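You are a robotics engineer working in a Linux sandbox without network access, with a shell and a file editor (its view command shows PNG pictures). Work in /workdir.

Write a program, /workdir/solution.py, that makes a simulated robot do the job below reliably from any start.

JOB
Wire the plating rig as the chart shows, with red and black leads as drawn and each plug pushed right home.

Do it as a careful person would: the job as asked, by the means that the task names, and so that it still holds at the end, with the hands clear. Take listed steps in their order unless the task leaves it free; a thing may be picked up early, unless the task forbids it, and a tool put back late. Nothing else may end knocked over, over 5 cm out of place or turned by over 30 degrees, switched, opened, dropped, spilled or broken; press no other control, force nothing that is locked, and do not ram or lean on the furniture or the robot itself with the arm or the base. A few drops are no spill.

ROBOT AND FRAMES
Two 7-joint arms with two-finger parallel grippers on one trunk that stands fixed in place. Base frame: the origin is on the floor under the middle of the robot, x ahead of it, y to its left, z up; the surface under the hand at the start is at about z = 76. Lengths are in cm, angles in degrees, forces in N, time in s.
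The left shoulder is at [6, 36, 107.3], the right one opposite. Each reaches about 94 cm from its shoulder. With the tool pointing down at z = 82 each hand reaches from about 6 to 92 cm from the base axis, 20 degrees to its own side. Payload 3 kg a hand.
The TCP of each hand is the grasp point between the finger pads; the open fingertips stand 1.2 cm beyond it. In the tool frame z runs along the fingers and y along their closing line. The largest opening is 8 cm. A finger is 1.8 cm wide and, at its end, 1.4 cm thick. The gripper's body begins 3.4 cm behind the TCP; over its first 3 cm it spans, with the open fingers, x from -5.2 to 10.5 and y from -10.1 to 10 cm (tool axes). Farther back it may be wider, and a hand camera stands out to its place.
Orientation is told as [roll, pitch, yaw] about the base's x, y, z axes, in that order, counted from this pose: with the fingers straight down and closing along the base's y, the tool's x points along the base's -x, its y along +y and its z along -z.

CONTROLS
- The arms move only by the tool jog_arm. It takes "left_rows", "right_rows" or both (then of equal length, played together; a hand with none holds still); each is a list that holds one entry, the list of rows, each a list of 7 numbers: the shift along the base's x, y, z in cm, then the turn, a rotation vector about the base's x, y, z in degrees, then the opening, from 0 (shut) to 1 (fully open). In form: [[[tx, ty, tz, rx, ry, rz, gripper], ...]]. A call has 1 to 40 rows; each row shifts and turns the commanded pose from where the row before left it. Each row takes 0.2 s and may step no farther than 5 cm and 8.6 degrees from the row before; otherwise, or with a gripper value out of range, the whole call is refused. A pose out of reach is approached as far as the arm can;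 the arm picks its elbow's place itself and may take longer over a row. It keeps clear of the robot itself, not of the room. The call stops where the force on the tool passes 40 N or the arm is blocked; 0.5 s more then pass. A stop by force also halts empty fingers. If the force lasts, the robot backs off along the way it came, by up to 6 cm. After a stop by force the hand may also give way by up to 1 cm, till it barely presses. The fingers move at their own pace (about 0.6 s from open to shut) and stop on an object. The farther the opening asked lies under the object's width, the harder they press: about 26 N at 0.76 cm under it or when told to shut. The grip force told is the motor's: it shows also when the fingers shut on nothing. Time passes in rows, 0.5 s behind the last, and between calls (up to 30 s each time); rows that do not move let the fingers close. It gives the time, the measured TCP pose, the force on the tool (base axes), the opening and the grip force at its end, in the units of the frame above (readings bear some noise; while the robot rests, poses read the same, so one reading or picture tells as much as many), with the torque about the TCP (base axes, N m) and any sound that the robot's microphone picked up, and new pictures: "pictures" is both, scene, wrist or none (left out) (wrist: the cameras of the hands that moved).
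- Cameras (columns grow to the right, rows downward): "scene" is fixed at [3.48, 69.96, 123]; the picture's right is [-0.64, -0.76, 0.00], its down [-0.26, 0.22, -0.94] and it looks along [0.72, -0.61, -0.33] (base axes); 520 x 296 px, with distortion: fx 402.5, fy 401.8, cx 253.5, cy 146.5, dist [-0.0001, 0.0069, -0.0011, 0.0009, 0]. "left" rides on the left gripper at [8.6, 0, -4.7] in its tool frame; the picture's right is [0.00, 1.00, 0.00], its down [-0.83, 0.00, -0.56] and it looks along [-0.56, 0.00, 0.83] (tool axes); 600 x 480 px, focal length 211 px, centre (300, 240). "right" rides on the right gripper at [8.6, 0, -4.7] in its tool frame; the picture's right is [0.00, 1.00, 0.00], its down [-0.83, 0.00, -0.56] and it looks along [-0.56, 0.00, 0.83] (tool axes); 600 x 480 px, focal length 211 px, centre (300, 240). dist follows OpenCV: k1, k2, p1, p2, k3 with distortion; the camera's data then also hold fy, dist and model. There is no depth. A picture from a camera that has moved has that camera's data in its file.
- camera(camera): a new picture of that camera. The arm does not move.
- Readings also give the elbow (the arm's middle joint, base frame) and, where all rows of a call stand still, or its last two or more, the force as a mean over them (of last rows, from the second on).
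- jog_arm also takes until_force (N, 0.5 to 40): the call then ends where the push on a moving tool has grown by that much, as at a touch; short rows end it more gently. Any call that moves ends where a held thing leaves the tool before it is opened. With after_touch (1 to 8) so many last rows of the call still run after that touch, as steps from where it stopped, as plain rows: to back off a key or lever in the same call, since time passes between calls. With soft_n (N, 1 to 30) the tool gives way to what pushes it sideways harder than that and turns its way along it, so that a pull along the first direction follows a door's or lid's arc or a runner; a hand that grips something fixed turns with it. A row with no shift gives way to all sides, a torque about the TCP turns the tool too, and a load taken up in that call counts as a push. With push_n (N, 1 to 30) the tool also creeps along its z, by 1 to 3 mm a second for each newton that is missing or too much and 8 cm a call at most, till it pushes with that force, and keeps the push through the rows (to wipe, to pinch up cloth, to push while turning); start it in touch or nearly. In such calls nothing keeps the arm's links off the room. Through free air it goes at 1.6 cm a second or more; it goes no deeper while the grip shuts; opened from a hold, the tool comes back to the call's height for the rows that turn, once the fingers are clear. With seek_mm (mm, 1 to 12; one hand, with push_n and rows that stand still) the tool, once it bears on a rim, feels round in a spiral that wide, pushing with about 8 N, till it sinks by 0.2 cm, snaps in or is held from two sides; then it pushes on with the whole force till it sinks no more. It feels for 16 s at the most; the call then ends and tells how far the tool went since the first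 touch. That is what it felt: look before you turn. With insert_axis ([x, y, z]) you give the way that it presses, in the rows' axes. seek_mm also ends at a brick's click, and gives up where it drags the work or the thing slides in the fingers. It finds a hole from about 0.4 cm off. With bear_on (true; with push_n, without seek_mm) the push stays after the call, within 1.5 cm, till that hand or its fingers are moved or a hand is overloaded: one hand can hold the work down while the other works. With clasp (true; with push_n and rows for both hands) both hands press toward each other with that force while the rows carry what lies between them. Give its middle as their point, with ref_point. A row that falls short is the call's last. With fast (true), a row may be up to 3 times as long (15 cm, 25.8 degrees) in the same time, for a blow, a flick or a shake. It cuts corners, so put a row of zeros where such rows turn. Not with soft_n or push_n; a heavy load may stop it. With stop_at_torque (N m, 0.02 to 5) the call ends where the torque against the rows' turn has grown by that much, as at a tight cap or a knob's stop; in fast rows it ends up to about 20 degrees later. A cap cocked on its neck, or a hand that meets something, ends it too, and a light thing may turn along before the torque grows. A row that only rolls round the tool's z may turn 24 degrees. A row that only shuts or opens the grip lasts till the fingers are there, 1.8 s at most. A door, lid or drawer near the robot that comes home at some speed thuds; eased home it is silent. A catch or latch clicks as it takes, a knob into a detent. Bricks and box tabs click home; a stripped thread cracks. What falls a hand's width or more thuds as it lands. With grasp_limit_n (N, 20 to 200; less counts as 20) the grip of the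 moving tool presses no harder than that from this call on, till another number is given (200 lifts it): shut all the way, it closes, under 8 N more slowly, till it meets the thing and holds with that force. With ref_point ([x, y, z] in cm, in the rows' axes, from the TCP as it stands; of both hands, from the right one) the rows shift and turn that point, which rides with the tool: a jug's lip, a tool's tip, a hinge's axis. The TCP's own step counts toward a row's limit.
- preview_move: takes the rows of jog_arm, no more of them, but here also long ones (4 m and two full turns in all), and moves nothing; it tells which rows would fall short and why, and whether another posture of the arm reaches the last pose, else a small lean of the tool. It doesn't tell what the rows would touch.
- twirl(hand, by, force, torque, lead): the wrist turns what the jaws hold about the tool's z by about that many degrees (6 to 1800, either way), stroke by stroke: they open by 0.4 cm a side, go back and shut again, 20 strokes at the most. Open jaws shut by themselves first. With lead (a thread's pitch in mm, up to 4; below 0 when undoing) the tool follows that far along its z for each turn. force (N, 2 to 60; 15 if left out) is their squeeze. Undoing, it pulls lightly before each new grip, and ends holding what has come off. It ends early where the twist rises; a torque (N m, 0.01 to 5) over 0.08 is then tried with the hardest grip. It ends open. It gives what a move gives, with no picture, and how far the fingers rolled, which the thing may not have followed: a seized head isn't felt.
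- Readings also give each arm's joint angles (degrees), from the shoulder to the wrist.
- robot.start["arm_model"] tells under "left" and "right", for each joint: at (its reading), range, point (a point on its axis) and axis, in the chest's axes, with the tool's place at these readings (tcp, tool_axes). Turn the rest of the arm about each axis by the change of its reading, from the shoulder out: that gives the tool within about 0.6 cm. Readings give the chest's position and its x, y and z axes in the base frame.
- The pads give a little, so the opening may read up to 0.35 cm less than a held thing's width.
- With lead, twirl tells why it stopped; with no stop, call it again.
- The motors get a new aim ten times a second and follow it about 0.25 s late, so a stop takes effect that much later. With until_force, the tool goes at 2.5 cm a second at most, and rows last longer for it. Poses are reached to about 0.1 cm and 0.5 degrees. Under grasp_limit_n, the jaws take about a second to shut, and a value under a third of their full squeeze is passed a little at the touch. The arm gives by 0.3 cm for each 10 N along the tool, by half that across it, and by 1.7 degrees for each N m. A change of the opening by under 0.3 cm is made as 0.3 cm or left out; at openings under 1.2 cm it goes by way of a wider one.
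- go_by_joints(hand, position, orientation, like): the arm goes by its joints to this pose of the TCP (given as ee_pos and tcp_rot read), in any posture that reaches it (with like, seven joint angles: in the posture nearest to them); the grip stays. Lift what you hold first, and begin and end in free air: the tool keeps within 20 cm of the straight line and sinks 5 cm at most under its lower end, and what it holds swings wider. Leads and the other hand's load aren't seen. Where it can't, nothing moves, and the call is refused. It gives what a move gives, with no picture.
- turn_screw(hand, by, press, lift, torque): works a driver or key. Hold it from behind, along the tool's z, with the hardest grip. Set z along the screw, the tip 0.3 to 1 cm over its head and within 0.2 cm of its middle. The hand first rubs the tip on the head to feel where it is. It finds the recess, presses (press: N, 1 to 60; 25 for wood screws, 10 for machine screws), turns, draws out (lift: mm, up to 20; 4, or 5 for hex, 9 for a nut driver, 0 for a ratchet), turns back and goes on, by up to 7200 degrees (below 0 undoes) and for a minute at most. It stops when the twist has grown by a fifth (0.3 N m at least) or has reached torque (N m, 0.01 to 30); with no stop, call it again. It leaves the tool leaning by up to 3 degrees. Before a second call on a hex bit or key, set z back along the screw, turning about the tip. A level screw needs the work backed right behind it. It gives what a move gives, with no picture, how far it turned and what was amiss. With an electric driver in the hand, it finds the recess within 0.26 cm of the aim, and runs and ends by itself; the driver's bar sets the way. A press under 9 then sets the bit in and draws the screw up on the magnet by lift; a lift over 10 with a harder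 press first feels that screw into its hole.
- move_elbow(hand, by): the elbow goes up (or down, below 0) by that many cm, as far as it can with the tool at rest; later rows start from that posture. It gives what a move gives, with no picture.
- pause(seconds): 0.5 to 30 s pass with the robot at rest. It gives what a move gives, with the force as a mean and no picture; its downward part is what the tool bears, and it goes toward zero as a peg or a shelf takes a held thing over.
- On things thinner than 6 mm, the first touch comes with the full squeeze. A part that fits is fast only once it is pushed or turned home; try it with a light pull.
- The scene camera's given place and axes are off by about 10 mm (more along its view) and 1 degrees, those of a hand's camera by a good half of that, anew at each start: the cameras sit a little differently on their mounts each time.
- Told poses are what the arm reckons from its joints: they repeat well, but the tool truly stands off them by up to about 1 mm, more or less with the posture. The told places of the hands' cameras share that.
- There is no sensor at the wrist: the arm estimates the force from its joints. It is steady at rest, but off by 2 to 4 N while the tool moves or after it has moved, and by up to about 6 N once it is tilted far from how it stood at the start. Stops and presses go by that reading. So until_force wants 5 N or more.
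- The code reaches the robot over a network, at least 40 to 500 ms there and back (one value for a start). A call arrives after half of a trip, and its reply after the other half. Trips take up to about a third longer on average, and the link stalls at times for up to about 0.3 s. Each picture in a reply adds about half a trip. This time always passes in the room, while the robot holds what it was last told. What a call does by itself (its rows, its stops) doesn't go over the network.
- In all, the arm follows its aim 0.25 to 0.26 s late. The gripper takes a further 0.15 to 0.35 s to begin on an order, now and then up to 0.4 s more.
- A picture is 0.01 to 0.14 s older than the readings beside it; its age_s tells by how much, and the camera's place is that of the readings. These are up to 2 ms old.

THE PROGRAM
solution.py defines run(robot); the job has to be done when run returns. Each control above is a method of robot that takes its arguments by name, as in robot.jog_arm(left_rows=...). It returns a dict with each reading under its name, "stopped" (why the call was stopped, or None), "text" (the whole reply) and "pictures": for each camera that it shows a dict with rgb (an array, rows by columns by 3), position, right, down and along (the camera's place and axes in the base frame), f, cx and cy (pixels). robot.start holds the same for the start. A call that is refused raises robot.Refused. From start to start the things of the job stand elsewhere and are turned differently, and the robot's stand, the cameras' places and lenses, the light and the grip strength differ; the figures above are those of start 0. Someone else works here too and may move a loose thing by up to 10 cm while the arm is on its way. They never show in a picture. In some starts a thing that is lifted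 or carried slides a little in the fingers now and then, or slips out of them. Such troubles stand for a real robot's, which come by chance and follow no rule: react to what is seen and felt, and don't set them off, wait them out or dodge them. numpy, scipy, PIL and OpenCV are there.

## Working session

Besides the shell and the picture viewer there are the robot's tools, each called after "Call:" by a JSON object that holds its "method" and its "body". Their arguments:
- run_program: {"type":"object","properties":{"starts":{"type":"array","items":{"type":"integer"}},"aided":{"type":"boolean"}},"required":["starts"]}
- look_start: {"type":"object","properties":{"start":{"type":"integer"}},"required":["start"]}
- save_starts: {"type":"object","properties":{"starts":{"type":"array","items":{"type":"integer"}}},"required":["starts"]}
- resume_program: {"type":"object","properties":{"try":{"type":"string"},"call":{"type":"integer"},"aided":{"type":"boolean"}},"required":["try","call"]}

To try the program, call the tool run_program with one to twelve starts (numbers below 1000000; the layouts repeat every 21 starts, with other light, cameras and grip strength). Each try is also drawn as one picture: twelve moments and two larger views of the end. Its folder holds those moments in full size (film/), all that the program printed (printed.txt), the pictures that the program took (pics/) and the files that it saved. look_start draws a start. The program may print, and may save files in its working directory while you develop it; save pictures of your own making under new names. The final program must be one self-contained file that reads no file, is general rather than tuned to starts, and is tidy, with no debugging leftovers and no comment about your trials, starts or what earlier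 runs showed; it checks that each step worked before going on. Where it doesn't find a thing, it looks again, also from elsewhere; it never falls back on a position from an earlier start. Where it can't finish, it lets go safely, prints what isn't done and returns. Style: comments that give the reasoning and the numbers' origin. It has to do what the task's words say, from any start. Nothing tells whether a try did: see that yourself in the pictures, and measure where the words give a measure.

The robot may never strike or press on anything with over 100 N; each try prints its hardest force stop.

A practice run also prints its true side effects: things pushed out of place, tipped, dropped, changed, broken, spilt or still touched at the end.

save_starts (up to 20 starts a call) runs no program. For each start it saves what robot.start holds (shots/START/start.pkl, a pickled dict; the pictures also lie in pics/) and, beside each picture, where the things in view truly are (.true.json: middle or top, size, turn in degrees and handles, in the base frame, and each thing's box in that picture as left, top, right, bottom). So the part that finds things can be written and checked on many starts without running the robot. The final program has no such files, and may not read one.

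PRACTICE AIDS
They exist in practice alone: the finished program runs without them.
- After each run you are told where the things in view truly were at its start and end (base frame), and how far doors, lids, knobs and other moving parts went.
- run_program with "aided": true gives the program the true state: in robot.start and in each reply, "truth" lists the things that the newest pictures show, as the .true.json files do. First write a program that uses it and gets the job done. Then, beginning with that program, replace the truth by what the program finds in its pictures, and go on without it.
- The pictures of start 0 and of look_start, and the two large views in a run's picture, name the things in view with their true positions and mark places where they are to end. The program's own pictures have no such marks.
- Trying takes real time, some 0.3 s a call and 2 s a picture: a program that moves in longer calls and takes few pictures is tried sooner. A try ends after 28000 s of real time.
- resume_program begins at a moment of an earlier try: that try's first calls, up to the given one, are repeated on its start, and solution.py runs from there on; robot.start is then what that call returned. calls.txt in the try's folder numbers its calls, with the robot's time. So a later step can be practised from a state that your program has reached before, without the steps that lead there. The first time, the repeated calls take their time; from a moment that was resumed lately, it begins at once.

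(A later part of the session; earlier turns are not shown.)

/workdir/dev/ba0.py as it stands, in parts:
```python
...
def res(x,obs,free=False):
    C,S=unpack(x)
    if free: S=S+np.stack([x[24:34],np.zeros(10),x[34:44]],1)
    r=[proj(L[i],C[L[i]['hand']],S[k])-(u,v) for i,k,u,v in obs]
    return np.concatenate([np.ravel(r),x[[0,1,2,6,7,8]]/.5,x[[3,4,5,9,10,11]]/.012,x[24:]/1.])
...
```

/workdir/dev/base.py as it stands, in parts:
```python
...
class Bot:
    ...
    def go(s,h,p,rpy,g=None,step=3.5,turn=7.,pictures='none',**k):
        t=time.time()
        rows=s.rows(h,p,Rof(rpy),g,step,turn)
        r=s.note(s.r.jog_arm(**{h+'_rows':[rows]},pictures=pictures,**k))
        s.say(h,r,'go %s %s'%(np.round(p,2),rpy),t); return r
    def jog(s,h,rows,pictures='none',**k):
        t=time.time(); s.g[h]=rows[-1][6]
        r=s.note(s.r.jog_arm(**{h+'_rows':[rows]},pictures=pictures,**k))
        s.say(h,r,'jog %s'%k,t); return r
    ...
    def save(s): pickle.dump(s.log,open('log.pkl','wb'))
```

View /workdir/dev/a.png

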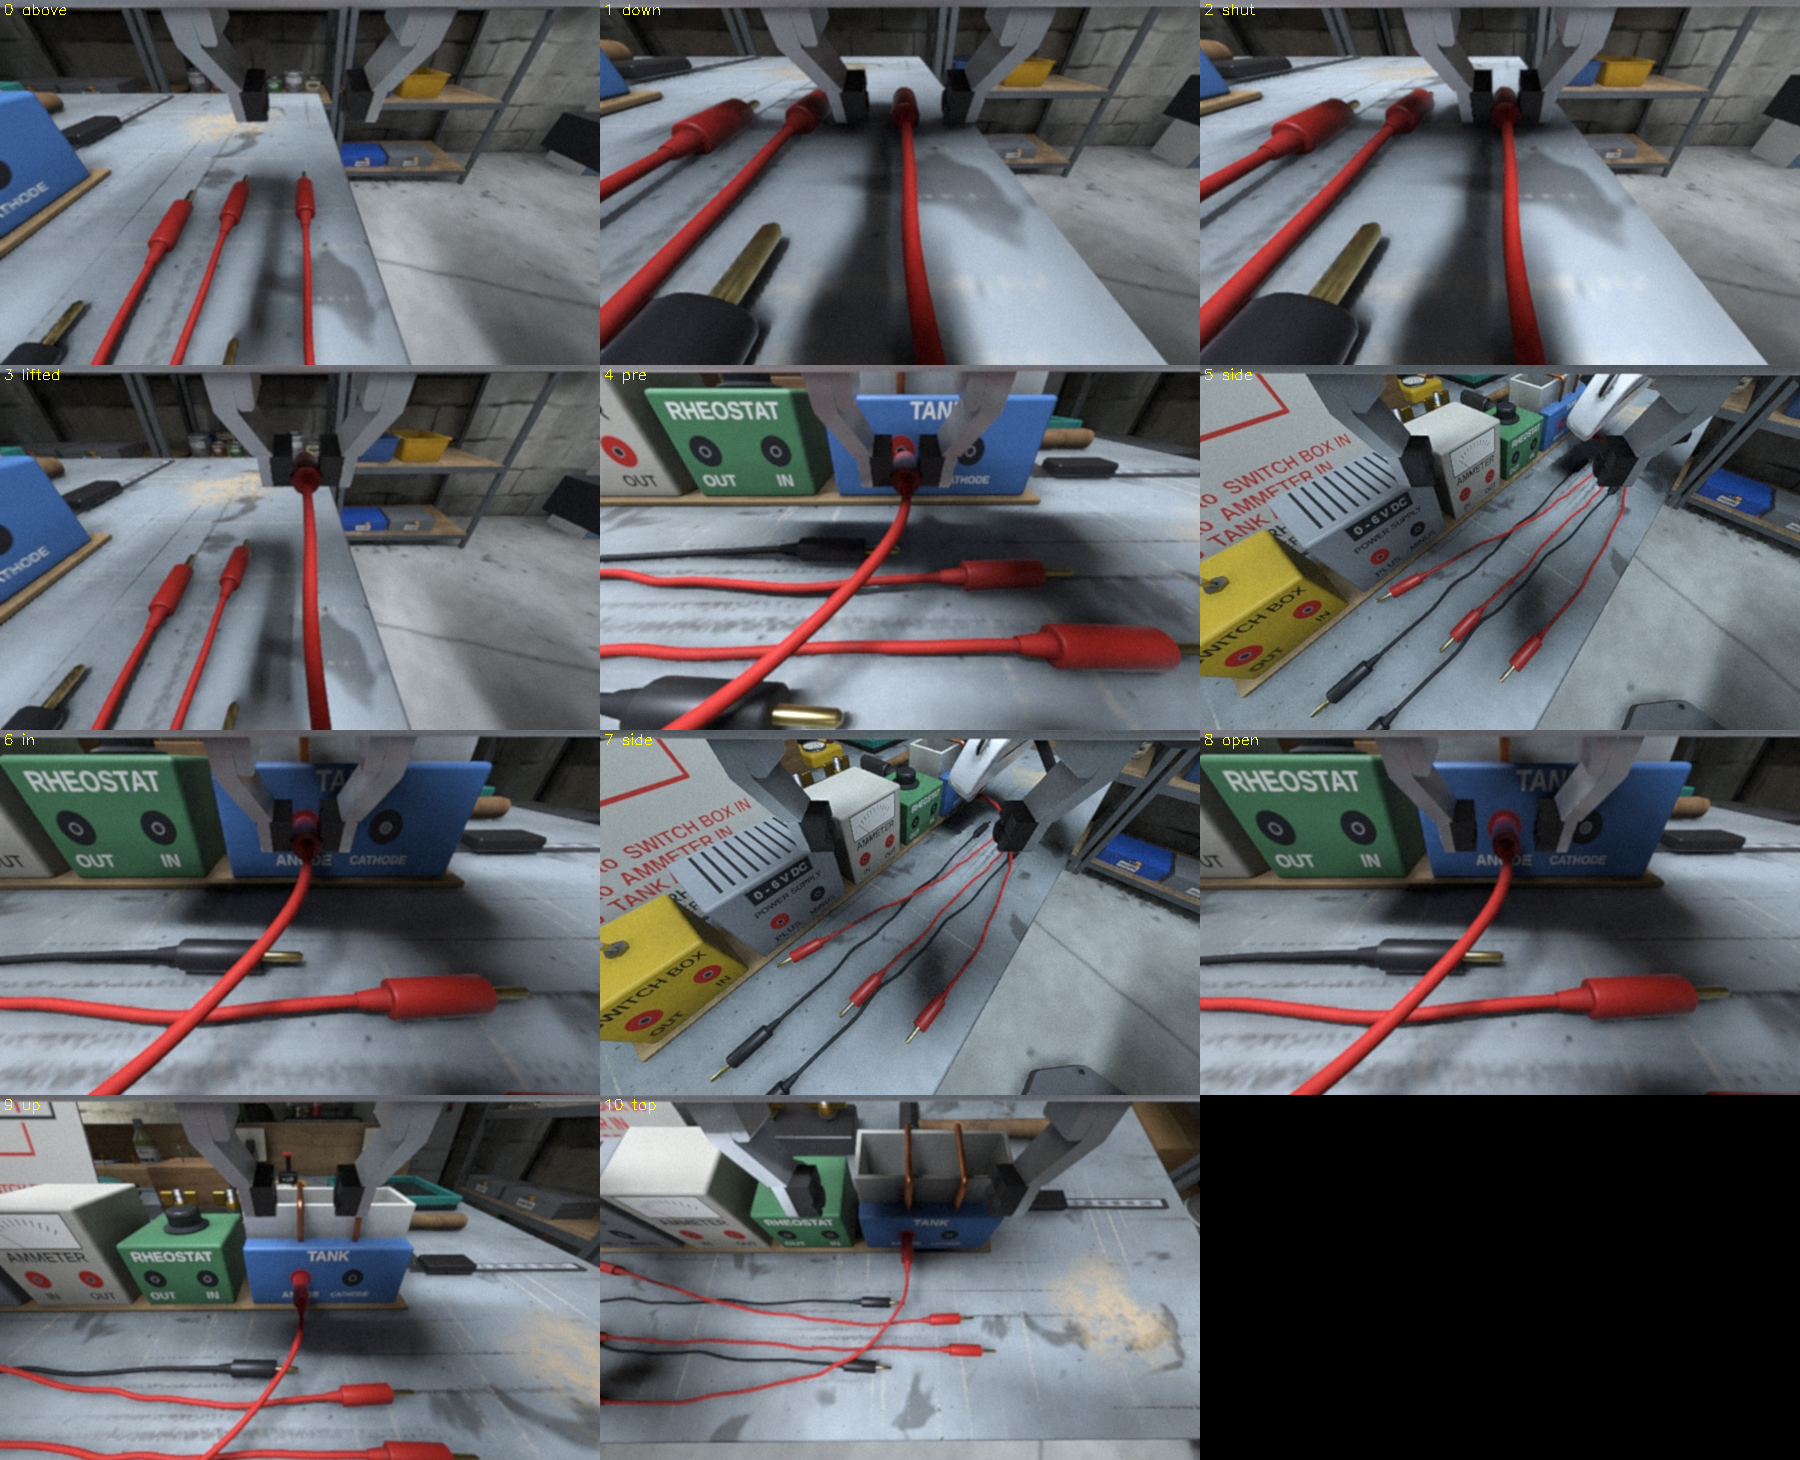

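```bash
cd /workdir; cat > dev/e3.py <<'E'
def run(robot):
    b=Bot(robot); h='right'
    b.say=lambda *a:None
    try:
        b.go('left',[60,45,105],[0,0,0])
        for a in (25,30,35,40):
            b.go(h,[78,-36,81.5],[0,-a,0],g=0)
            r=b.jog(h,[[0,0,-.3,0,0,0,0]]*20,until_force=6); print('table',a,r['right_ee_pos'],r['right_tcp_rot'],r['right_moment'])
            b.jog(h,[[0,0,1.5,0,0,0,0]]*2)
        b.go(h,[70,-30,86],[0,0,0])
        for y,z,a in [(-11,80.5,0),(-8,80.5,0),(-6,80.5,0),(-4,80.5,0),(-2,80.5,0),(4,81.2,0),(4,81.7,0),(4,82.3,0),(4,78.5,0),(4,78.5,22),(4,78.5,28),(4,80.7,22),(-8,78.5,22),(-20,78.5,22)]:
            b.go(h,[72,y,z],[0,-a,0],g=0)
            r=b.jog(h,[[.3,0,0,0,0,0,0]]*22,until_force=6); print('face',y,z,a,r['right_ee_pos'],r['right_tcp_rot'],r['right_moment'])
            b.jog(h,[[-1.5,0,0,0,0,0,0]]*3)
    finally:
        b.save()
E
cat dev/base.py dev/e3.py > solution.py; cat > dev/face.py <<'E'
import pickle,numpy as np,cv2
from scipy.spatial.transform import Rotation as Rot
L=pickle.load(open('runs/004_start0/log.pkl','rb')); x=pickle.load(open('dev/x0.pkl','rb'))
def cam(p,c):
    A=np.array([p['right'],p['down'],p['along']]).T
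    return p['position']+A@c[:3], A@Rot.from_rotvec(c[3:6]).as_matrix()
def proj(p,X):
    o,A=cam(p,x[:6] if p['hand']=='left' else x[6:12]); q=(X-o)@A
    return np.stack([p['cx']+p['f']*q[...,0]/q[...,2],p['cy']+p['f']*q[...,1]/q[...,2]],-1).astype(np.float32)
s=25; out=[]
for i in (0,3,15,21):
    Y,Z=np.meshgrid(np.arange(36,-32,-1/s),np.arange(88,75,-1/s))
    uv=proj(L[i],np.stack([0*Y+79,Y,Z],-1)); im=cv2.remap(L[i]['rgb'],uv[...,0],uv[...,1],cv2.INTER_CUBIC)[...,::-1].copy()
    for y in range(-30,36,2): cv2.line(im,((36-y)*s,310),((36-y)*s,325),(0,255,255),1); cv2.putText(im,str(y-3),((36-y)*s-8,306),0,.4,(0,255,255))
    for z in range(76,88):
        for u in range(0,1700,170): cv2.line(im,(u,(88-z)*s),(u+10,(88-z)*s),(0,255,255),1)
        cv2.putText(im,str(z-76),(12,(88-z)*s+4),0,.4,(0,255,255))
    out.append(im)
cv2.imwrite('dev/a.png',np.vstack(out))
E
python3 dev/face.py
```

```text
(no output)
```

Call:
{"method": "run_program", "body": {"starts": [0]}}

```text
start 0: the program ran to its end; ended at 135 s after 56 calls; force stops 1, the hardest at 40 N; side effects: none; picture: runs/006_start0/film.png
truly, at the start (base frame, cm): red lead middle [62.9, -3.1, 76.3]; red plug middle [63.1, 17.1, 76.6], turned 179.0 degrees; red plug middle [62.8, -23.3, 76.6], turned 0.0 degrees; black lead middle [67.1, 8.1, 76.3]; black plug middle [68.5, 28.3, 76.6], turned 168.0 degrees; black plug middle [65.8, -12.1, 76.6], turned 4.0 degrees; red lead middle [67.9, -2.6, 76.3]; red plug middle [68.8, 17.5, 76.6], turned 177.0 degrees; red plug middle [67.3, -22.8, 76.6], turned -2.0 degrees; black lead middle [72.6, 6.7, 76.3]; black plug middle [72.9, 26.9, 76.6], turned -2.0 degrees; black plug middle [72.3, -13.4, 76.6], turned 178.0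 degrees; red lead middle [71.9, -0.9, 76.6]; red plug middle [76.6, 18.7, 76.6], turned 165.0 degrees; red plug middle [70.5, -20.9, 76.6], turned 3.0 degrees
truly, at the end (base frame, cm): red lead middle [62.9, -3.1, 76.3]; red plug middle [63.1, 17.1, 76.6], turned 179.0 degrees; red plug middle [62.8, -23.3, 76.6], turned 0.0 degrees; black lead middle [67.1, 8.1, 76.3]; black plug middle [68.5, 28.3, 76.6], turned 168.0 degrees; black plug middle [65.8, -12.1, 76.6], turned 4.0 degrees; red lead middle [67.9, -2.6, 76.3]; red plug middle [68.8, 17.5, 76.6], turned 177.0 degrees; red plug middle [67.3, -22.8, 76.6], turned -2.0 degrees; black lead middle [72.5, -3.1, 76.3]; black plug middle [73.0, 17.0, 76.7], turned 1.0 degrees; black plug middle [71.3, -23.3, 76.6], turned 176.0 degrees; red lead middle [71.5, -0.9, 76.4]; red plug middle [75.8, 18.8, 76.7], turned 166.0 degrees; red plug middle [69.5, -20.9, 76.7], turned -3.0 degrees; caliper jaw middle [86.1, -34.3, 77.0], slid to -0.0 (shut 0.0, open 13.0)
truly, parts that move: caliper jaw slides from 0 (shut) to 130 (open) mm: -0 at the start, -0 to -0 on the way, -0 at the end
table 25 [77.9, -36.04, 77.48] [0.0, -24.7, -0.2] [0.11, 0.51, -0.05]
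table 30 [77.97, -36.02, 77.52] [0.2, -29.9, 0.0] [0.07, 0.22, 0.07]
table 35 [77.99, -36.03, 77.51] [-0.3, -35.2, 0.3] [0.17, 0.32, -0.03]
table 40 [78.03, -36.04, 78.3] [-0.1, -39.7, 0.2] [0.27, 0.71, 0.08]
face -11 80.5 0 [75.78, -10.95, 80.38] [-0.3, 0.1, -0.1] [-0.1, 0.33, -0.03]
face -8 80.5 0 [77.17, -8.02, 80.41] [0.1, 0.4, -0.1] [0.04, 0.34, -0.09]
face -6 80.5 0 [77.22, -6.06, 80.41] [0.1, -0.3, -0.1] [-0.13, 0.07, 0.06]
face -4 80.5 0 [76.74, -4.01, 80.48] [0.0, 0.5, 0.3] [-0.14, 0.02, 0.06]
face -2 80.5 0 [77.19, -1.98, 80.52] [-0.1, -0.4, -0.1] [-0.07, 0.2, 0.03]
face 4 81.2 0 [73.78, 4.06, 81.38] [0.2, 0.1, 0.1] [-0.01, 0.16, -0.02]
face 4 81.7 0 [75.97, 3.89, 81.72] [-0.2, -0.1, -0.3] [-0.02, 0.2, 0.06]
face 4 82.3 0 [75.97, 3.84, 82.22] [0.2, 0.2, 0.2] [-0.2, 0.17, 0.01]
face 4 78.5 0 [73.81, 4.0, 78.5] [-0.2, -0.2, -0.3] [-0.04, 0.11, 0.0]
face 4 78.5 22 [75.81, 4.04, 78.58] [0.1, -21.7, 0.0] [0.07, 0.1, 0.03]
face 4 78.5 28 [76.47, 4.01, 78.45] [-0.1, -27.9, 0.0] [-0.02, 0.09, 0.02]
face 4 80.7 22 [77.65, 3.98, 80.69] [-0.1, -22.1, 0.1] [-0.1, 0.31, -0.06]
face -8 78.5 22 [77.74, -7.94, 78.5] [-0.1, -22.0, 0.1] [-0.35, 0.25, -0.08]
face -20 78.5 22 [76.74, -19.92, 78.5] [0.2, -21.9, -0.1] [0.0, 0.21, 0.01]
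```

View /workdir/dev/a.png

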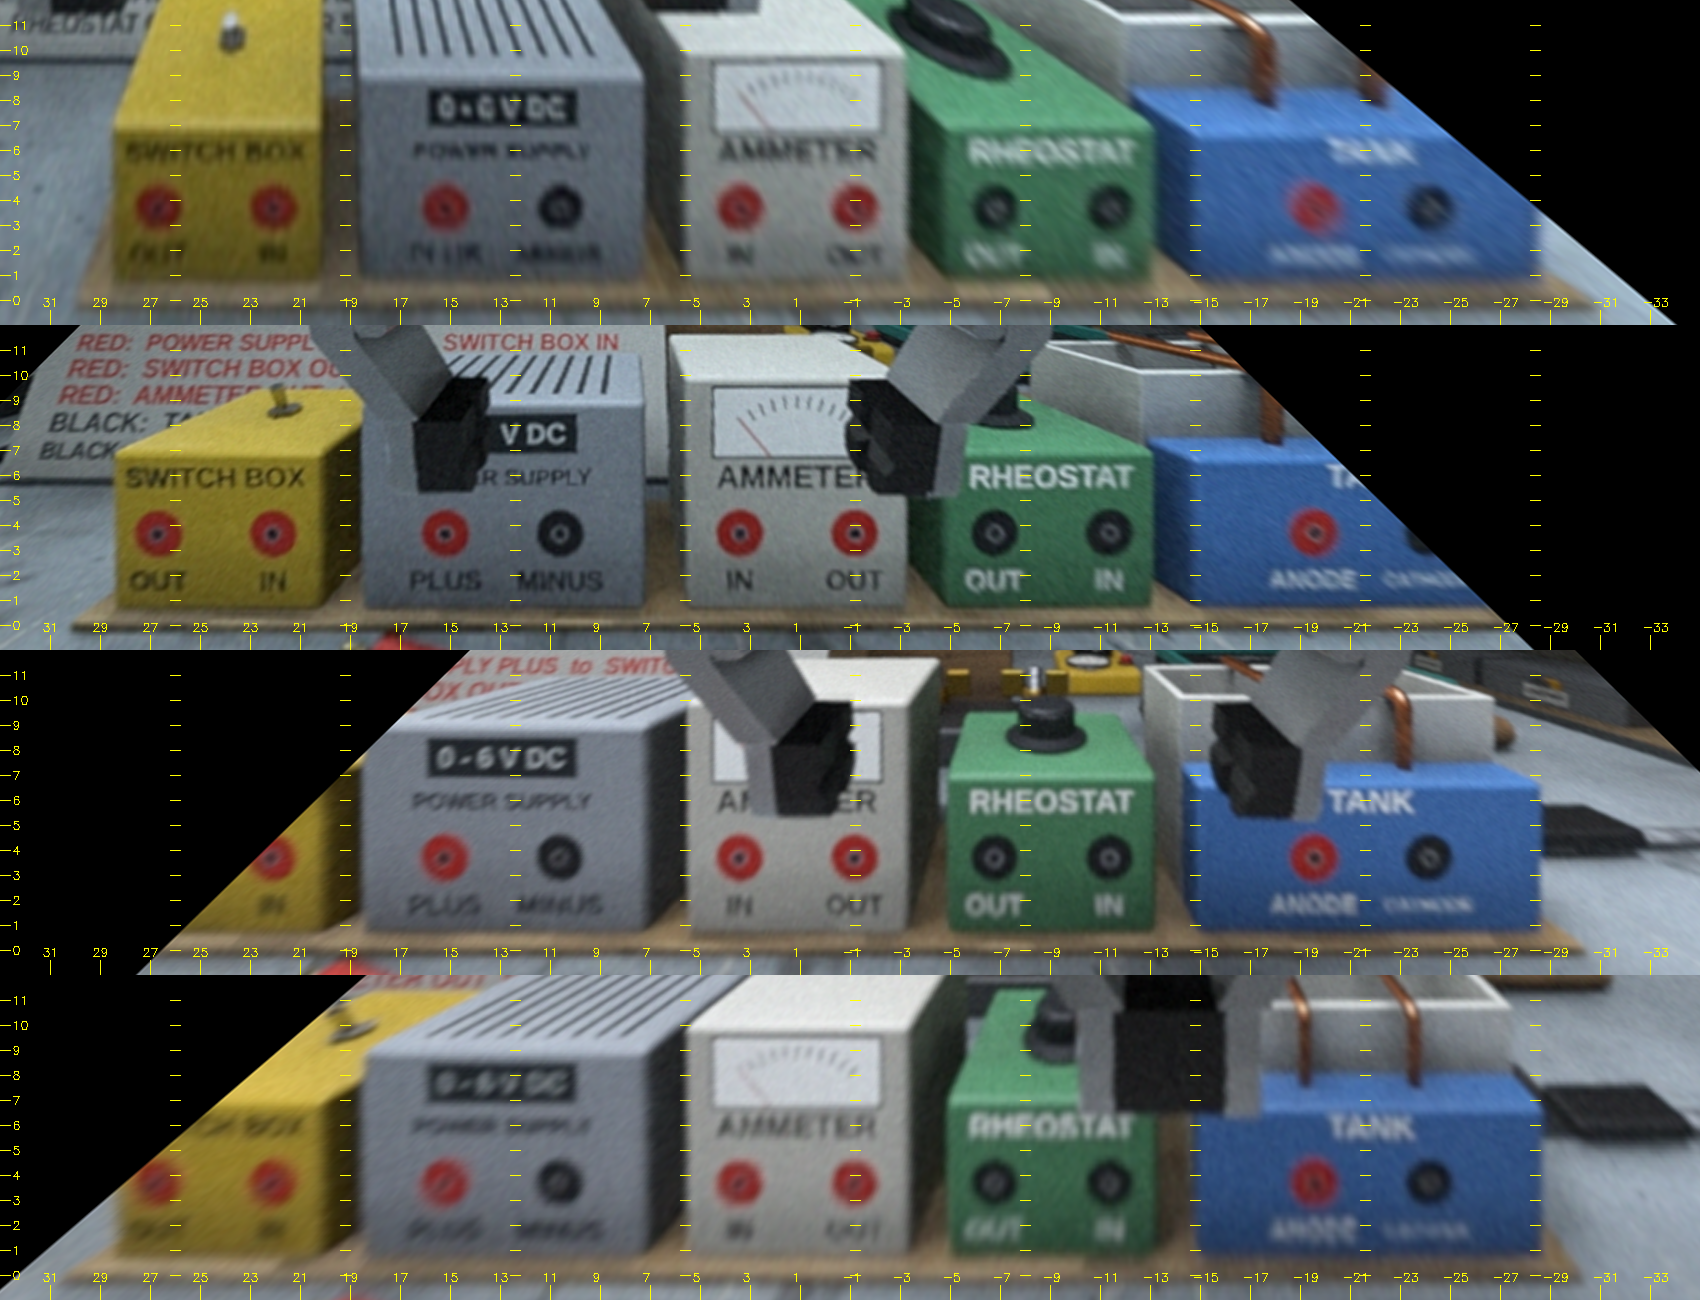

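```bash
cd /workdir; cat > dev/map0.py <<'E'
exec(open('dev/face.py').read().split('s=25')[0])
s=9; out=[]
for i in (10,11,12):
    Y,X=np.meshgrid(np.arange(110,-70,-1/s),np.arange(100,52,-1/s))
    P=np.stack([X,Y,0*Y+76],-1)
    uv=proj(L[i],P); im=cv2.remap(L[i]['rgb'],uv[...,0],uv[...,1],cv2.INTER_CUBIC)[...,::-1].copy()
    im=np.clip(im*1.5,0,255).astype(np.uint8)
    for y in range(-67,110,10): cv2.line(im,((110-y)*s,415),((110-y)*s,432),(0,255,255),1); cv2.putText(im,str(y-3),((110-y)*s-8,410),0,.4,(0,255,255))
    for z in range(59,100,5):
        for u in range(0,1700,170): cv2.line(im,(u,(100-z)*s),(u+10,(100-z)*s),(0,255,255),1)
        cv2.putText(im,str(z-79),(12,(100-z)*s+4),0,.4,(0,255,255))
    out.append(im)
cv2.imwrite('dev/a.png',np.vstack(out))
E
python3 dev/map0.py; cat >> dev/ba0.py <<'E'
def res2(z):
    for p in L: p['f']=211.3+z[0 if p['hand']=='left' else 1]
    return res(z[2:],obs)
r=least_squares(res2,np.r_[0,0,x],loss='soft_l1',f_scale=.5); print(np.round(r.x,3),np.std(r.fun))
E
cp dev/a.png dev/b.png; python3 dev/ba0.py | tail -5
```

```text
[-9.5300e-01 -1.1160e+00  8.9100e-01  1.7500e-01 -6.9200e-01  2.0000e-03
 -5.0000e-03  4.0000e-03  3.4500e-01  2.6400e-01 -4.6300e-01  6.0000e-03
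 -6.0000e-03  8.0000e-03  7.9011e+01  7.9719e+01  2.9701e+01  2.5107e+01
  1.8212e+01  1.3610e+01  6.4210e+00  1.8190e+00 -3.7940e+00 -8.4070e+00
 -1.6562e+01 -2.1181e+01] 0.3145129290219208
```

View /workdir/dev/b.png

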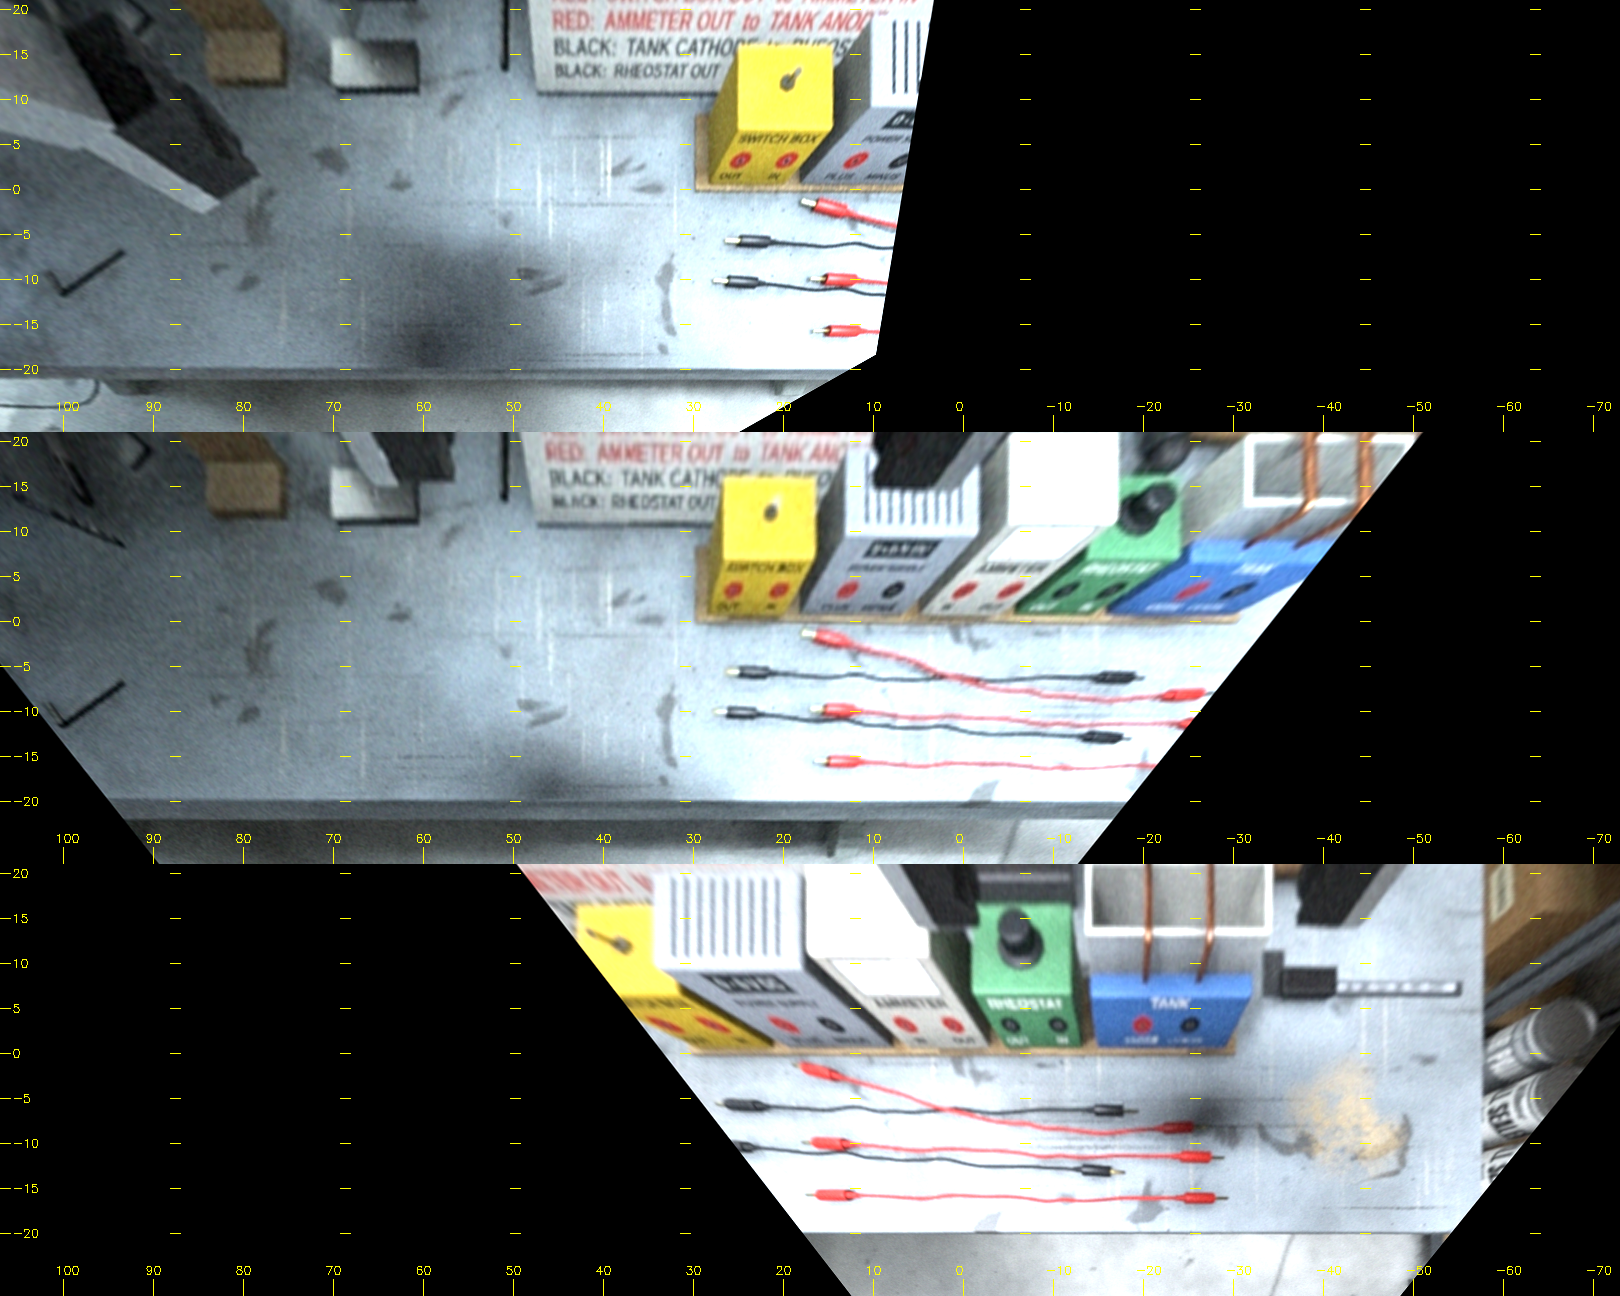

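```bash
mkdir -p /workdir/src; cd /workdir; cat > src/p0_head.py <<'E'
"""Wire the plating rig with five banana leads, as its chart shows.

Plan
  1. Find the rig, and use its ten sockets as a target to calibrate both hand cameras.
  2. Pull the leads out of the strip in front of the rig into lanes on the free bench to its
     left.  The hand is 20 cm wide, so leads close to the rig are first raked away from it.
  3. Make the connections from right to left, fetching one lead at a time.  In this order no
     finished loop of cord comes to lie on a plug that is still to be picked up.
  4. Look at every plug after letting go of it, and at all ten again at the end.

Lengths are in cm, angles in degrees, forces in N.  Unless told otherwise, places are in the
rig's frame: origin on the bench under the middle of the instruments' fronts, x into the
sockets, y to the left, z up.  A hand's pose is (x, y, z, yaw, lean): the fingers point down,
lean forward by `lean`, and `yaw` is the way in which a plug held between them points.
"""
import cv2
import numpy as np
from scipy.optimize import least_squares
from scipy.spatial.transform import Rotation

# The rig.  Its sizes were triangulated from hand-camera pictures.
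SOCKET_NAMES = ["SWITCH BOX OUT", "SWITCH BOX IN", "POWER SUPPLY PLUS", "POWER SUPPLY MINUS",
                "AMMETER IN", "AMMETER OUT", "RHEOSTAT OUT", "RHEOSTAT IN",
                "TANK ANODE", "TANK CATHODE"]
SOCKET_COLOURS = ["red", "red", "red", "black", "red", "red", "black", "black", "red", "black"]
SOCKET_Z = 3.72
SOCKETS = np.array([[0, y, SOCKET_Z] for y in
                    (26.7, 22.1, 15.2, 10.6, 3.4, -1.2, -6.8, -11.4, -19.57, -24.17)])
RING_RADIUS = 0.9
RIG_HALF_LENGTH = 30.0
# What the hand must keep off, as (x from, y from, y to, top): the board, the five instruments,
# the toggle switch, the rheostat's knob, the tank's rods, and the chart and clutter behind.
OBSTACLES = [(-0.4, -30.0, 30.0, 0.7),
             (0.0, 20.2, 28.5, 6.8), (0.0, 7.2, 18.6, 8.8), (0.0, -3.2, 5.5, 9.8),
             (0.0, -13.1, -4.9, 6.8), (0.0, -28.6, -14.7, 6.8),
             (2.0, 22.0, 27.0, 9.5), (1.8, -11.5, -6.5, 9.0), (0.9, -28.6, -14.7, 10.2),
             (9.5, -200.0, 200.0, 30.0)]

# A plug, along its axis from its middle: strain relief, body, brass pin.
PLUG_TAIL, BODY_REAR, BODY_FRONT, PIN_TIP = -2.9, -1.9, 1.3, 2.9
PLUG_RADIUS, CORD_RADIUS, CORD_LENGTH = 0.65, 0.22, 35.0

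FULL_OPENING = 8.0
TOOL_DOWN = np.diag([-1.0, 1.0, -1.0])     # the tool's axes at zero roll, pitch and yaw


class Trouble(Exception):
    """A step did not work; the caller may look again and retry."""


def turn_z(angle):
    return Rotation.from_euler("z", angle, degrees=True).as_matrix()


def tool_axes(yaw, lean):
    return Rotation.from_euler("yz", [-lean, yaw], degrees=True).as_matrix() @ TOOL_DOWN


def heading(yaw):
    """Level unit vector(s) for yaw angle(s)."""
    yaw = np.radians(yaw)
    return np.stack([np.cos(yaw), np.sin(yaw), np.zeros_like(yaw)], -1)


def wrap(angle):
    return (angle + 180.0) % 360.0 - 180.0


def unit(v):
    return v / np.linalg.norm(v, axis=-1, keepdims=True)


class Frame:
    """Where the rig stands in the robot's base frame."""

    def __init__(self):
        self.place(np.zeros(3), 0.0)

    def place(self, origin, yaw):
        self.origin, self.yaw, self.axes = np.array(origin, float), float(yaw), turn_z(yaw)

    def to_base(self, points):
        return points @ self.axes.T + self.origin

    def from_base(self, points):
        return (points - self.origin) @ self.axes

E
cat > src/p1_hand.py <<'E'

# --------------------------------------------------------------------------------------------
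# Hands and their pictures

class Hand:
    """One arm with its gripper and camera, moved in the rig's frame."""

    # From the arm model: shoulder to wrist with the arm stretched, the wrist's offset from the
    # last joint's axis, and how far the TCP lies along that axis.
    STRETCH, WRIST_OFFSET, TOOL_LENGTH = 71.9, 8.8, 20.7

    def __init__(self, robot, side, frame):
        self.robot, self.side, self.frame = robot, side, frame
        self.sign = 1 if side == "left" else -1
        model = robot.start["arm_model"][side]
        self.shoulder = (np.array(robot.start["chest position"])
                         + np.array(model["point"][0]) @ np.array(robot.start["chest axes"]))
        self.roll_range = model["range"][6]
        self.reading = robot.start
        self.opening = self.width
        # The camera's true seat: shift (cm) and turn (rad) in its own axes, focal length ratio.
        self.mount = np.zeros(7)

    @property
    def width(self):
        return self.reading[self.side + "_grip_width"]

    @property
    def pose(self):
        _, pitch, yaw = self.reading[self.side + "_tcp_rot"]
        place = self.frame.from_base(np.array(self.reading[self.side + "_ee_pos"]))
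        return np.array([*place, wrap(yaw - self.frame.yaw), -pitch])

    @property
    def axes(self):
        """The tool's measured axes (columns), with what little roll it has."""
        turn = Rotation.from_euler("xyz", self.reading[self.side + "_tcp_rot"], degrees=True)
        return self.frame.axes.T @ turn.as_matrix() @ TOOL_DOWN

    def reach_margin(self, pose):
        """Spare reach at a pose in cm; 10 degrees to the wrist's stop count as 1 cm."""
        axes = self.frame.axes @ tool_axes(*pose[3:])
        hub = self.frame.to_base(np.array(pose[:3])) - self.TOOL_LENGTH * axes[:, 2]
        back = self.shoulder - hub
        across = unit(back - (back @ axes[:, 2]) * axes[:, 2])
        stretch = np.linalg.norm(back - self.WRIST_OFFSET * across)
        roll = self.sign * np.degrees(np.arctan2(across @ axes[:, 1], across @ axes[:, 0]))
        return min(self.STRETCH - stretch, (self.roll_range[1] - roll) / 10,
                   (roll - self.roll_range[0]) / 10)

    def move(self, *poses, opening=None, step=3.5, turn=7.0, touch=None):
        """Go through the poses in straight lines, `step` cm or `turn` degrees a row.

        With `touch` (N) the move ends where it meets that force, and True is returned then.
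        Any other stop raises Trouble.
        """
        if opening is not None:
            self.opening = opening
        last, axes, rows = self.pose, self.axes, []
        for goal in np.array(poses, float):
            way = goal - last
            count = max(np.linalg.norm(way[:3]) / step, np.linalg.norm(way[3:]) / turn, 1)
            count = int(np.ceil(count))
            for i in range(1, count + 1):
                next_axes = tool_axes(*(last + way * i / count)[3:])
                spin = Rotation.from_matrix(next_axes @ axes.T).as_rotvec(degrees=True)
                rows.append([*(self.frame.axes @ way[:3] / count), *(self.frame.axes @ spin)])
                axes = next_axes
            last = goal
        for first in range(0, len(rows), 40):
            stopped = self._jog(rows[first:first + 40], touch)
            if stopped and touch:
                return True
            if stopped:
                raise Trouble(f"the {self.side} hand {stopped}")
        if np.linalg.norm(self.pose[:3] - last[:3]) > 1.0:
            raise Trouble(f"the {self.side} hand fell short of its goal")
        return False

    def shift(self, x=0.0, y=0.0, z=0.0, **options):
        return self.move(self.pose + [x, y, z, 0, 0], **options)

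    def grip(self, opening):
        """Set the fingers and give them time; returns the width that they stop at."""
        self.opening = opening
        self._jog([[0.0] * 6] * 3, None)
        return self.width

    def _jog(self, rows, touch):
        opening = float(np.clip(self.opening / FULL_OPENING, 0, 1))
        arguments = {self.side + "_rows": [[[*map(float, row), opening] for row in rows]]}
        if touch:
            arguments["until_force"] = touch
        try:
            self.reading = self.robot.jog_arm(pictures="none", **arguments)
        except self.robot.Refused as refusal:
            raise Trouble(f"a move was refused: {refusal}")
        return self.reading["stopped"]

    def look(self):
        return Picture(self, self.robot.camera(camera=self.side)["pictures"][self.side])


class Picture:
    """A hand camera's picture, which can be sampled at places in the rig's frame."""

    def __init__(self, hand, data):
        self.hand, self.frame, self.data = hand, hand.frame, data
        self.rgb = np.asarray(data["rgb"], np.float32)
        self.told_axes = np.array([data["right"], data["down"], data["along"]], float).T
        self.tcp = self.frame.to_base(hand.pose[:3])
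        self.tool, self.width = self.frame.axes @ hand.axes, hand.width

    def camera(self):
        """The camera's place and axes in the base frame, corrected for its true seat."""
        mount = self.hand.mount
        return (np.array(self.data["position"]) + self.told_axes @ mount[:3],
                self.told_axes @ Rotation.from_rotvec(mount[3:6]).as_matrix())

    @property
    def eye(self):
        return self.frame.from_base(self.camera()[0])

    def project_base(self, points):
        place, axes = self.camera()
        seen = (points - place) @ axes
        scale = self.data["f"] * (1 + self.hand.mount[6]) / np.maximum(seen[..., 2:], 1e-3)
        return seen[..., :2] * scale + [self.data["cx"], self.data["cy"]]

    def project(self, points):
        return self.project_base(self.frame.to_base(points))

    def unhidden(self):
        """1 where the picture shows the room, 0 where it shows the hand itself."""
        mask = np.ones(self.rgb.shape[:2], np.float32)
        half = self.width / 2
        # Each finger's outline with 2 mm to spare, and the underside of the hand's body.
        parts = [[(x, side * (half + y), z) for x in (-1.2, 1.2)
                  for y, z in ((-0.2, 1.4), (1.7, 1.4), (-0.2, -3.6), (3.0, -3.6))]
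                 for side in (-1, 1)]
        parts.append([(x, y, z) for x in (2.6,) for y in (-12, 12) for z in (-3.2, -7.0)])
        for corners in parts:
            pixels = self.project_base(np.array(corners) @ self.tool.T + self.tcp)
            cv2.fillConvexPoly(mask, cv2.convexHull(np.int32(np.round(pixels))), 0)
        return mask

    def sample(self, points):
        """Colours at a 2-D array of places, and whether each of them is in view."""
        pixels = self.project(points)
        return pick(self.rgb, pixels), pick(self.unhidden(), pixels, outside=0) > 0.99


def pick(image, pixels, outside=None):
    """Interpolate an image at a 2-D array of (column, row) places."""
    pixels = np.clip(pixels, -1e4, 1e4).astype(np.float32)
    border = cv2.BORDER_REPLICATE if outside is None else cv2.BORDER_CONSTANT
    return cv2.remap(image, pixels, None, cv2.INTER_LINEAR, borderMode=border,
                     borderValue=outside or 0)


def redness(rgb):
    """About 0.6 on the red plastic in any light, and 0 or less on grey, yellow, green or blue."""
    return (rgb[..., 0] - rgb[..., 1:].max(-1)) / (rgb.max(-1) + 12)


def peak(scores):
    """The place of a 2-D array's largest value to a fraction of a cell, or None at its rim."""
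    row, column = np.unravel_index(scores.argmax(), scores.shape)
    if not (0 < row < scores.shape[0] - 1 and 0 < column < scores.shape[1] - 1):
        return None
    lines = scores[row - 1:row + 2, column], scores[row, column - 1:column + 2]
    return np.array([row, column]) + [(a - c) / (2 * (a - 2 * b + c) - 1e-9) for a, b, c in lines]

E
cat > src/p2_rig.py <<'E'

# --------------------------------------------------------------------------------------------
# Finding the rig and calibrating the cameras on it

def find_rig(pictures, bench_height):
    """The rig's rough origin and yaw from its yellow, green and blue boxes, or None."""
    boxes = [OBSTACLES[1], OBSTACLES[4], OBSTACLES[5]]
    xs, ys, yaws = np.arange(45.0, 100.0), np.arange(-45.0, 45.0), np.arange(-30.0, 31.0, 3.0)
    origins = np.stack(np.meshgrid(xs, ys, [bench_height], indexing="ij"), -1).reshape(-1, 1, 3)
    scores = np.zeros((len(boxes), len(yaws), len(origins)))
    for picture in pictures:
        red, green, blue = np.moveaxis(cv2.GaussianBlur(picture.rgb, (0, 0), 1.5), -1, 0)
        tints = [np.minimum(red, green) - blue, green - np.maximum(red, blue),
                 np.minimum(blue - green, green - red)]
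        for k, (tint, full, (_, right, left, _)) in enumerate(zip(tints, (0.5, 0.2, 0.22), boxes)):
            paint = np.clip(2 * tint / (picture.rgb.max(-1) + 12) / full - 1, 0, 1)
            along = np.linspace(right + 1, left - 1, 5)
            # The colour must fill the box's front, and must not go on over the bench before it.
            front = [(0, y, z) for y in along for z in (1.6, 5.6)]
            around = [(-1.5, y, 0) for y in along] + [(0, right - 2, 1), (0, left + 2, 1)]
            for j, yaw in enumerate(yaws):
                points = origins + np.array(front + around) @ turn_z(yaw).T
                found = pick(paint, picture.project_base(points), outside=0)
                score = found[:, :len(front)].mean(1) - found[:, len(front):].mean(1)
                scores[k, j] = np.maximum(scores[k, j], score)
    total = scores.mean(0)
    j, i = np.unravel_index(total.argmax(), total.shape)
    return (origins[i, 0], yaws[j]) if total[j, i] > 0.45 else None


def find_sockets(picture, search):
    """{socket: pixel} for the empty sockets that a picture shows within `search` cm of their places."""
    cell = 0.1
    half, slack = round(1.3 / cell), round(search / cell)
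    steps = np.arange(-half - slack, half + slack + 1) * cell
    grid = np.stack(np.meshgrid([0.0], steps, steps, indexing="ij"), -1)[0]
    radius = np.linalg.norm(grid[slack:-slack, slack:-slack], axis=-1)
    # The bright metal bush takes up the ring's inner third.
    ring = ((radius < RING_RADIUS) & (radius > 0.3)) + 0.4 * (radius <= 0.3)
    ring = cv2.GaussianBlur(ring.astype(np.float32), (0, 0), 1.2)
    found = {}
    for k, socket in enumerate(SOCKETS):
        rgb, visible = picture.sample(socket + grid)
        image = redness(rgb) if SOCKET_COLOURS[k] == "red" else -rgb.mean(-1)
        match = cv2.matchTemplate(image, ring, cv2.TM_CCOEFF_NORMED)
        match[cv2.blur(np.float32(visible), ring.shape)[half:-half, half:-half] < 0.999] = 0
        best = peak(match)
        if best is not None and match.max() > 0.78:
            found[k] = picture.project(socket + [0, *(best - slack) * cell])
    return found


def adjust(frame, hands, sightings):
    """Fit the rig's place and the cameras' seats to (picture, {socket: pixel}) sightings.

    Returns the median miss in pixels.  The priors are the told uncertainty of the mounts.
    """
    prior = np.tile([0.6] * 3 + [np.radians(0.6)] * 3 + [0.005], len(hands))

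    def misses(values):
        frame.place(values[:3], values[3])
        for hand, mount in zip(hands, values[4:].reshape(-1, 7)):
            hand.mount = mount
        pixels = [picture.project(SOCKETS[list(found)]) - list(found.values())
                  for picture, found in sightings if found]
        return np.concatenate([np.concatenate(pixels).ravel(), values[4:] / prior])

    start = np.concatenate([frame.origin, [frame.yaw]] + [hand.mount for hand in hands])
    fit = least_squares(misses, start, loss="soft_l1", x_scale=np.r_[np.ones(4), prior])
    return np.median(np.abs(misses(fit.x)[:-len(prior)]))

E
cat > dev/rigtest.py <<'E'
import pickle,time,json
exec(open('src/p0_head.py').read()+open('src/p1_hand.py').read()+open('src/p2_rig.py').read())
class R: pass
for i in list(range(23))+[42]:
    r=R(); r.start=pickle.load(open('shots/%d/start.pkl'%i,'rb'))
    F=Frame(); H=[Hand(r,s,F) for s in('left','right')]
    P=[Picture(h,r.start['pictures'][h.side]) for h in H]
    t=time.time(); o=find_rig(P,76); t1=time.time()-t
    if o is None: print(i,'none'); continue
    F.place(*o)
    n=[]
    for s in (2.2,1.,.6):
        S=[(p,find_sockets(p,s)) for p in P]; m=adjust(F,H,S); n.append([len(f) for _,f in S])
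    print(i,o,np.round(F.origin,2),round(F.yaw,2),n,round(m,2),'%.1f %.1f'%(t1,time.time()-t))
E
python3 dev/rigtest.py
```

```text
0 (array([80.,  3., 76.]), np.float64(3.0)) [79.39  2.56 75.38] 0.38 [[8, 8], [10, 10], [10, 10]] 0.04 0.6 0.7
1 (array([79.,  3., 76.]), np.float64(0.0)) [78.87  2.53 75.52] -0.27 [[10, 9], [10, 9], [10, 9]] 0.06 0.5 0.5
2 (array([80.,  3., 76.]), np.float64(0.0)) [78.92  3.15 75.99] 0.33 [[10, 10], [10, 10], [10, 10]] 0.05 0.5 0.5
3 (array([80.,  8., 76.]), np.float64(3.0)) [78.7   8.15 76.03] -0.12 [[7, 8], [10, 10], [10, 10]] 0.06 0.5 0.5
4 (array([80., -8., 76.]), np.float64(0.0)) [79.56 -7.28 75.76] -0.47 [[0, 7], [0, 7], [0, 7]] 0.04 0.5 0.5
5 (array([80., -7., 76.]), np.float64(0.0)) [79.04 -7.08 76.  ] 0.12 [[10, 10], [10, 10], [10, 10]] 0.05 0.5 0.5
6 (array([79., -1., 76.]), np.float64(0.0)) [79.45 -1.84 74.73] -0.15 [[10, 8], [10, 8], [10, 8]] 0.06 0.5 0.5
7 (array([80., -2., 76.]), np.float64(3.0)) [78.72 -2.04 76.04] -0.05 [[7, 8], [10, 10], [10, 10]] 0.04 0.4 0.5
8 (array([75.,  3., 76.]), np.float64(3.0)) [74.19  3.02 75.95] -0.12 [[6, 7], [10, 10], [10, 10]] 0.09 0.4 0.5
9 (array([80.,  9., 76.]), np.float64(0.0)) [78.93  8.04 76.29] 0.15 [[10, 10], [10, 10], [10, 10]] 0.06 0.5 0.5
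10 (array([81.,  2., 76.]), np.float64(0.0)) [79.19  2.44 76.83] -0.53 [[10, 8], [10, 10], [10, 10]] 0.07 0.5 0.5
11 (array([81., -2., 76.]), np.float64(3.0)) [79.21 -1.64 76.39] -0.56 [[8, 6], [10, 10], [10, 10]] 0.03 0.4 0.5
12 (array([81.,  3., 76.]), np.float64(3.0)) [79.08  2.72 77.07] -0.12 [[7, 8], [7, 10], [7, 10]] 0.06 0.5 0.5
13 (array([80., -8., 76.]), np.float64(0.0)) [78.73 -6.92 76.14] 0.16 [[9, 7], [10, 8], [10, 8]] 0.05 0.5 0.5
14 (array([80.,  8., 76.]), np.float64(0.0)) [78.57  8.03 75.8 ] -0.1 [[0, 10], [5, 10], [10, 10]] 0.07 0.4 0.5
15 (array([80., -2., 76.]), np.float64(0.0)) [79.03 -2.16 76.18] -0.13 [[10, 7], [10, 6], [10, 9]] 0.06 0.4 0.5Traceback (most recent call last):
  File "/workdir/dev/rigtest.py", line 13, in <module>
    S=[(p,find_sockets(p,s)) for p in P]; m=adjust(F,H,S); n.append([len(f) for _,f in S])
                                            ~~~~~~^^^^^^^
  File "<string>", line 329, in adjust
    return func(*args, **kwargs)
    vector_fun = VectorFunction(
        fun_wrapped,
    ...<6 lines>...
        workers=workers
    )
    self._update_fun()
    ~~~~~~~~~~~~~~~~^^
    self.f = self.fun_wrapped(xp_copy(self.x))
             ~~~~~~~~~~~~~~~~^^^^^^^^^^^^^^^^^
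    return np.atleast_1d(self.fun(x))
                         ~~~~~~~~^^^
    return self.f(x, *self.args, **self.kwargs)
           ~~~~~~^^^^^^^^^^^^^^^^^^^^^^^^^^^^^^
  File "<string>", line 326, in misses
ValueError: need at least one array to concatenate
```

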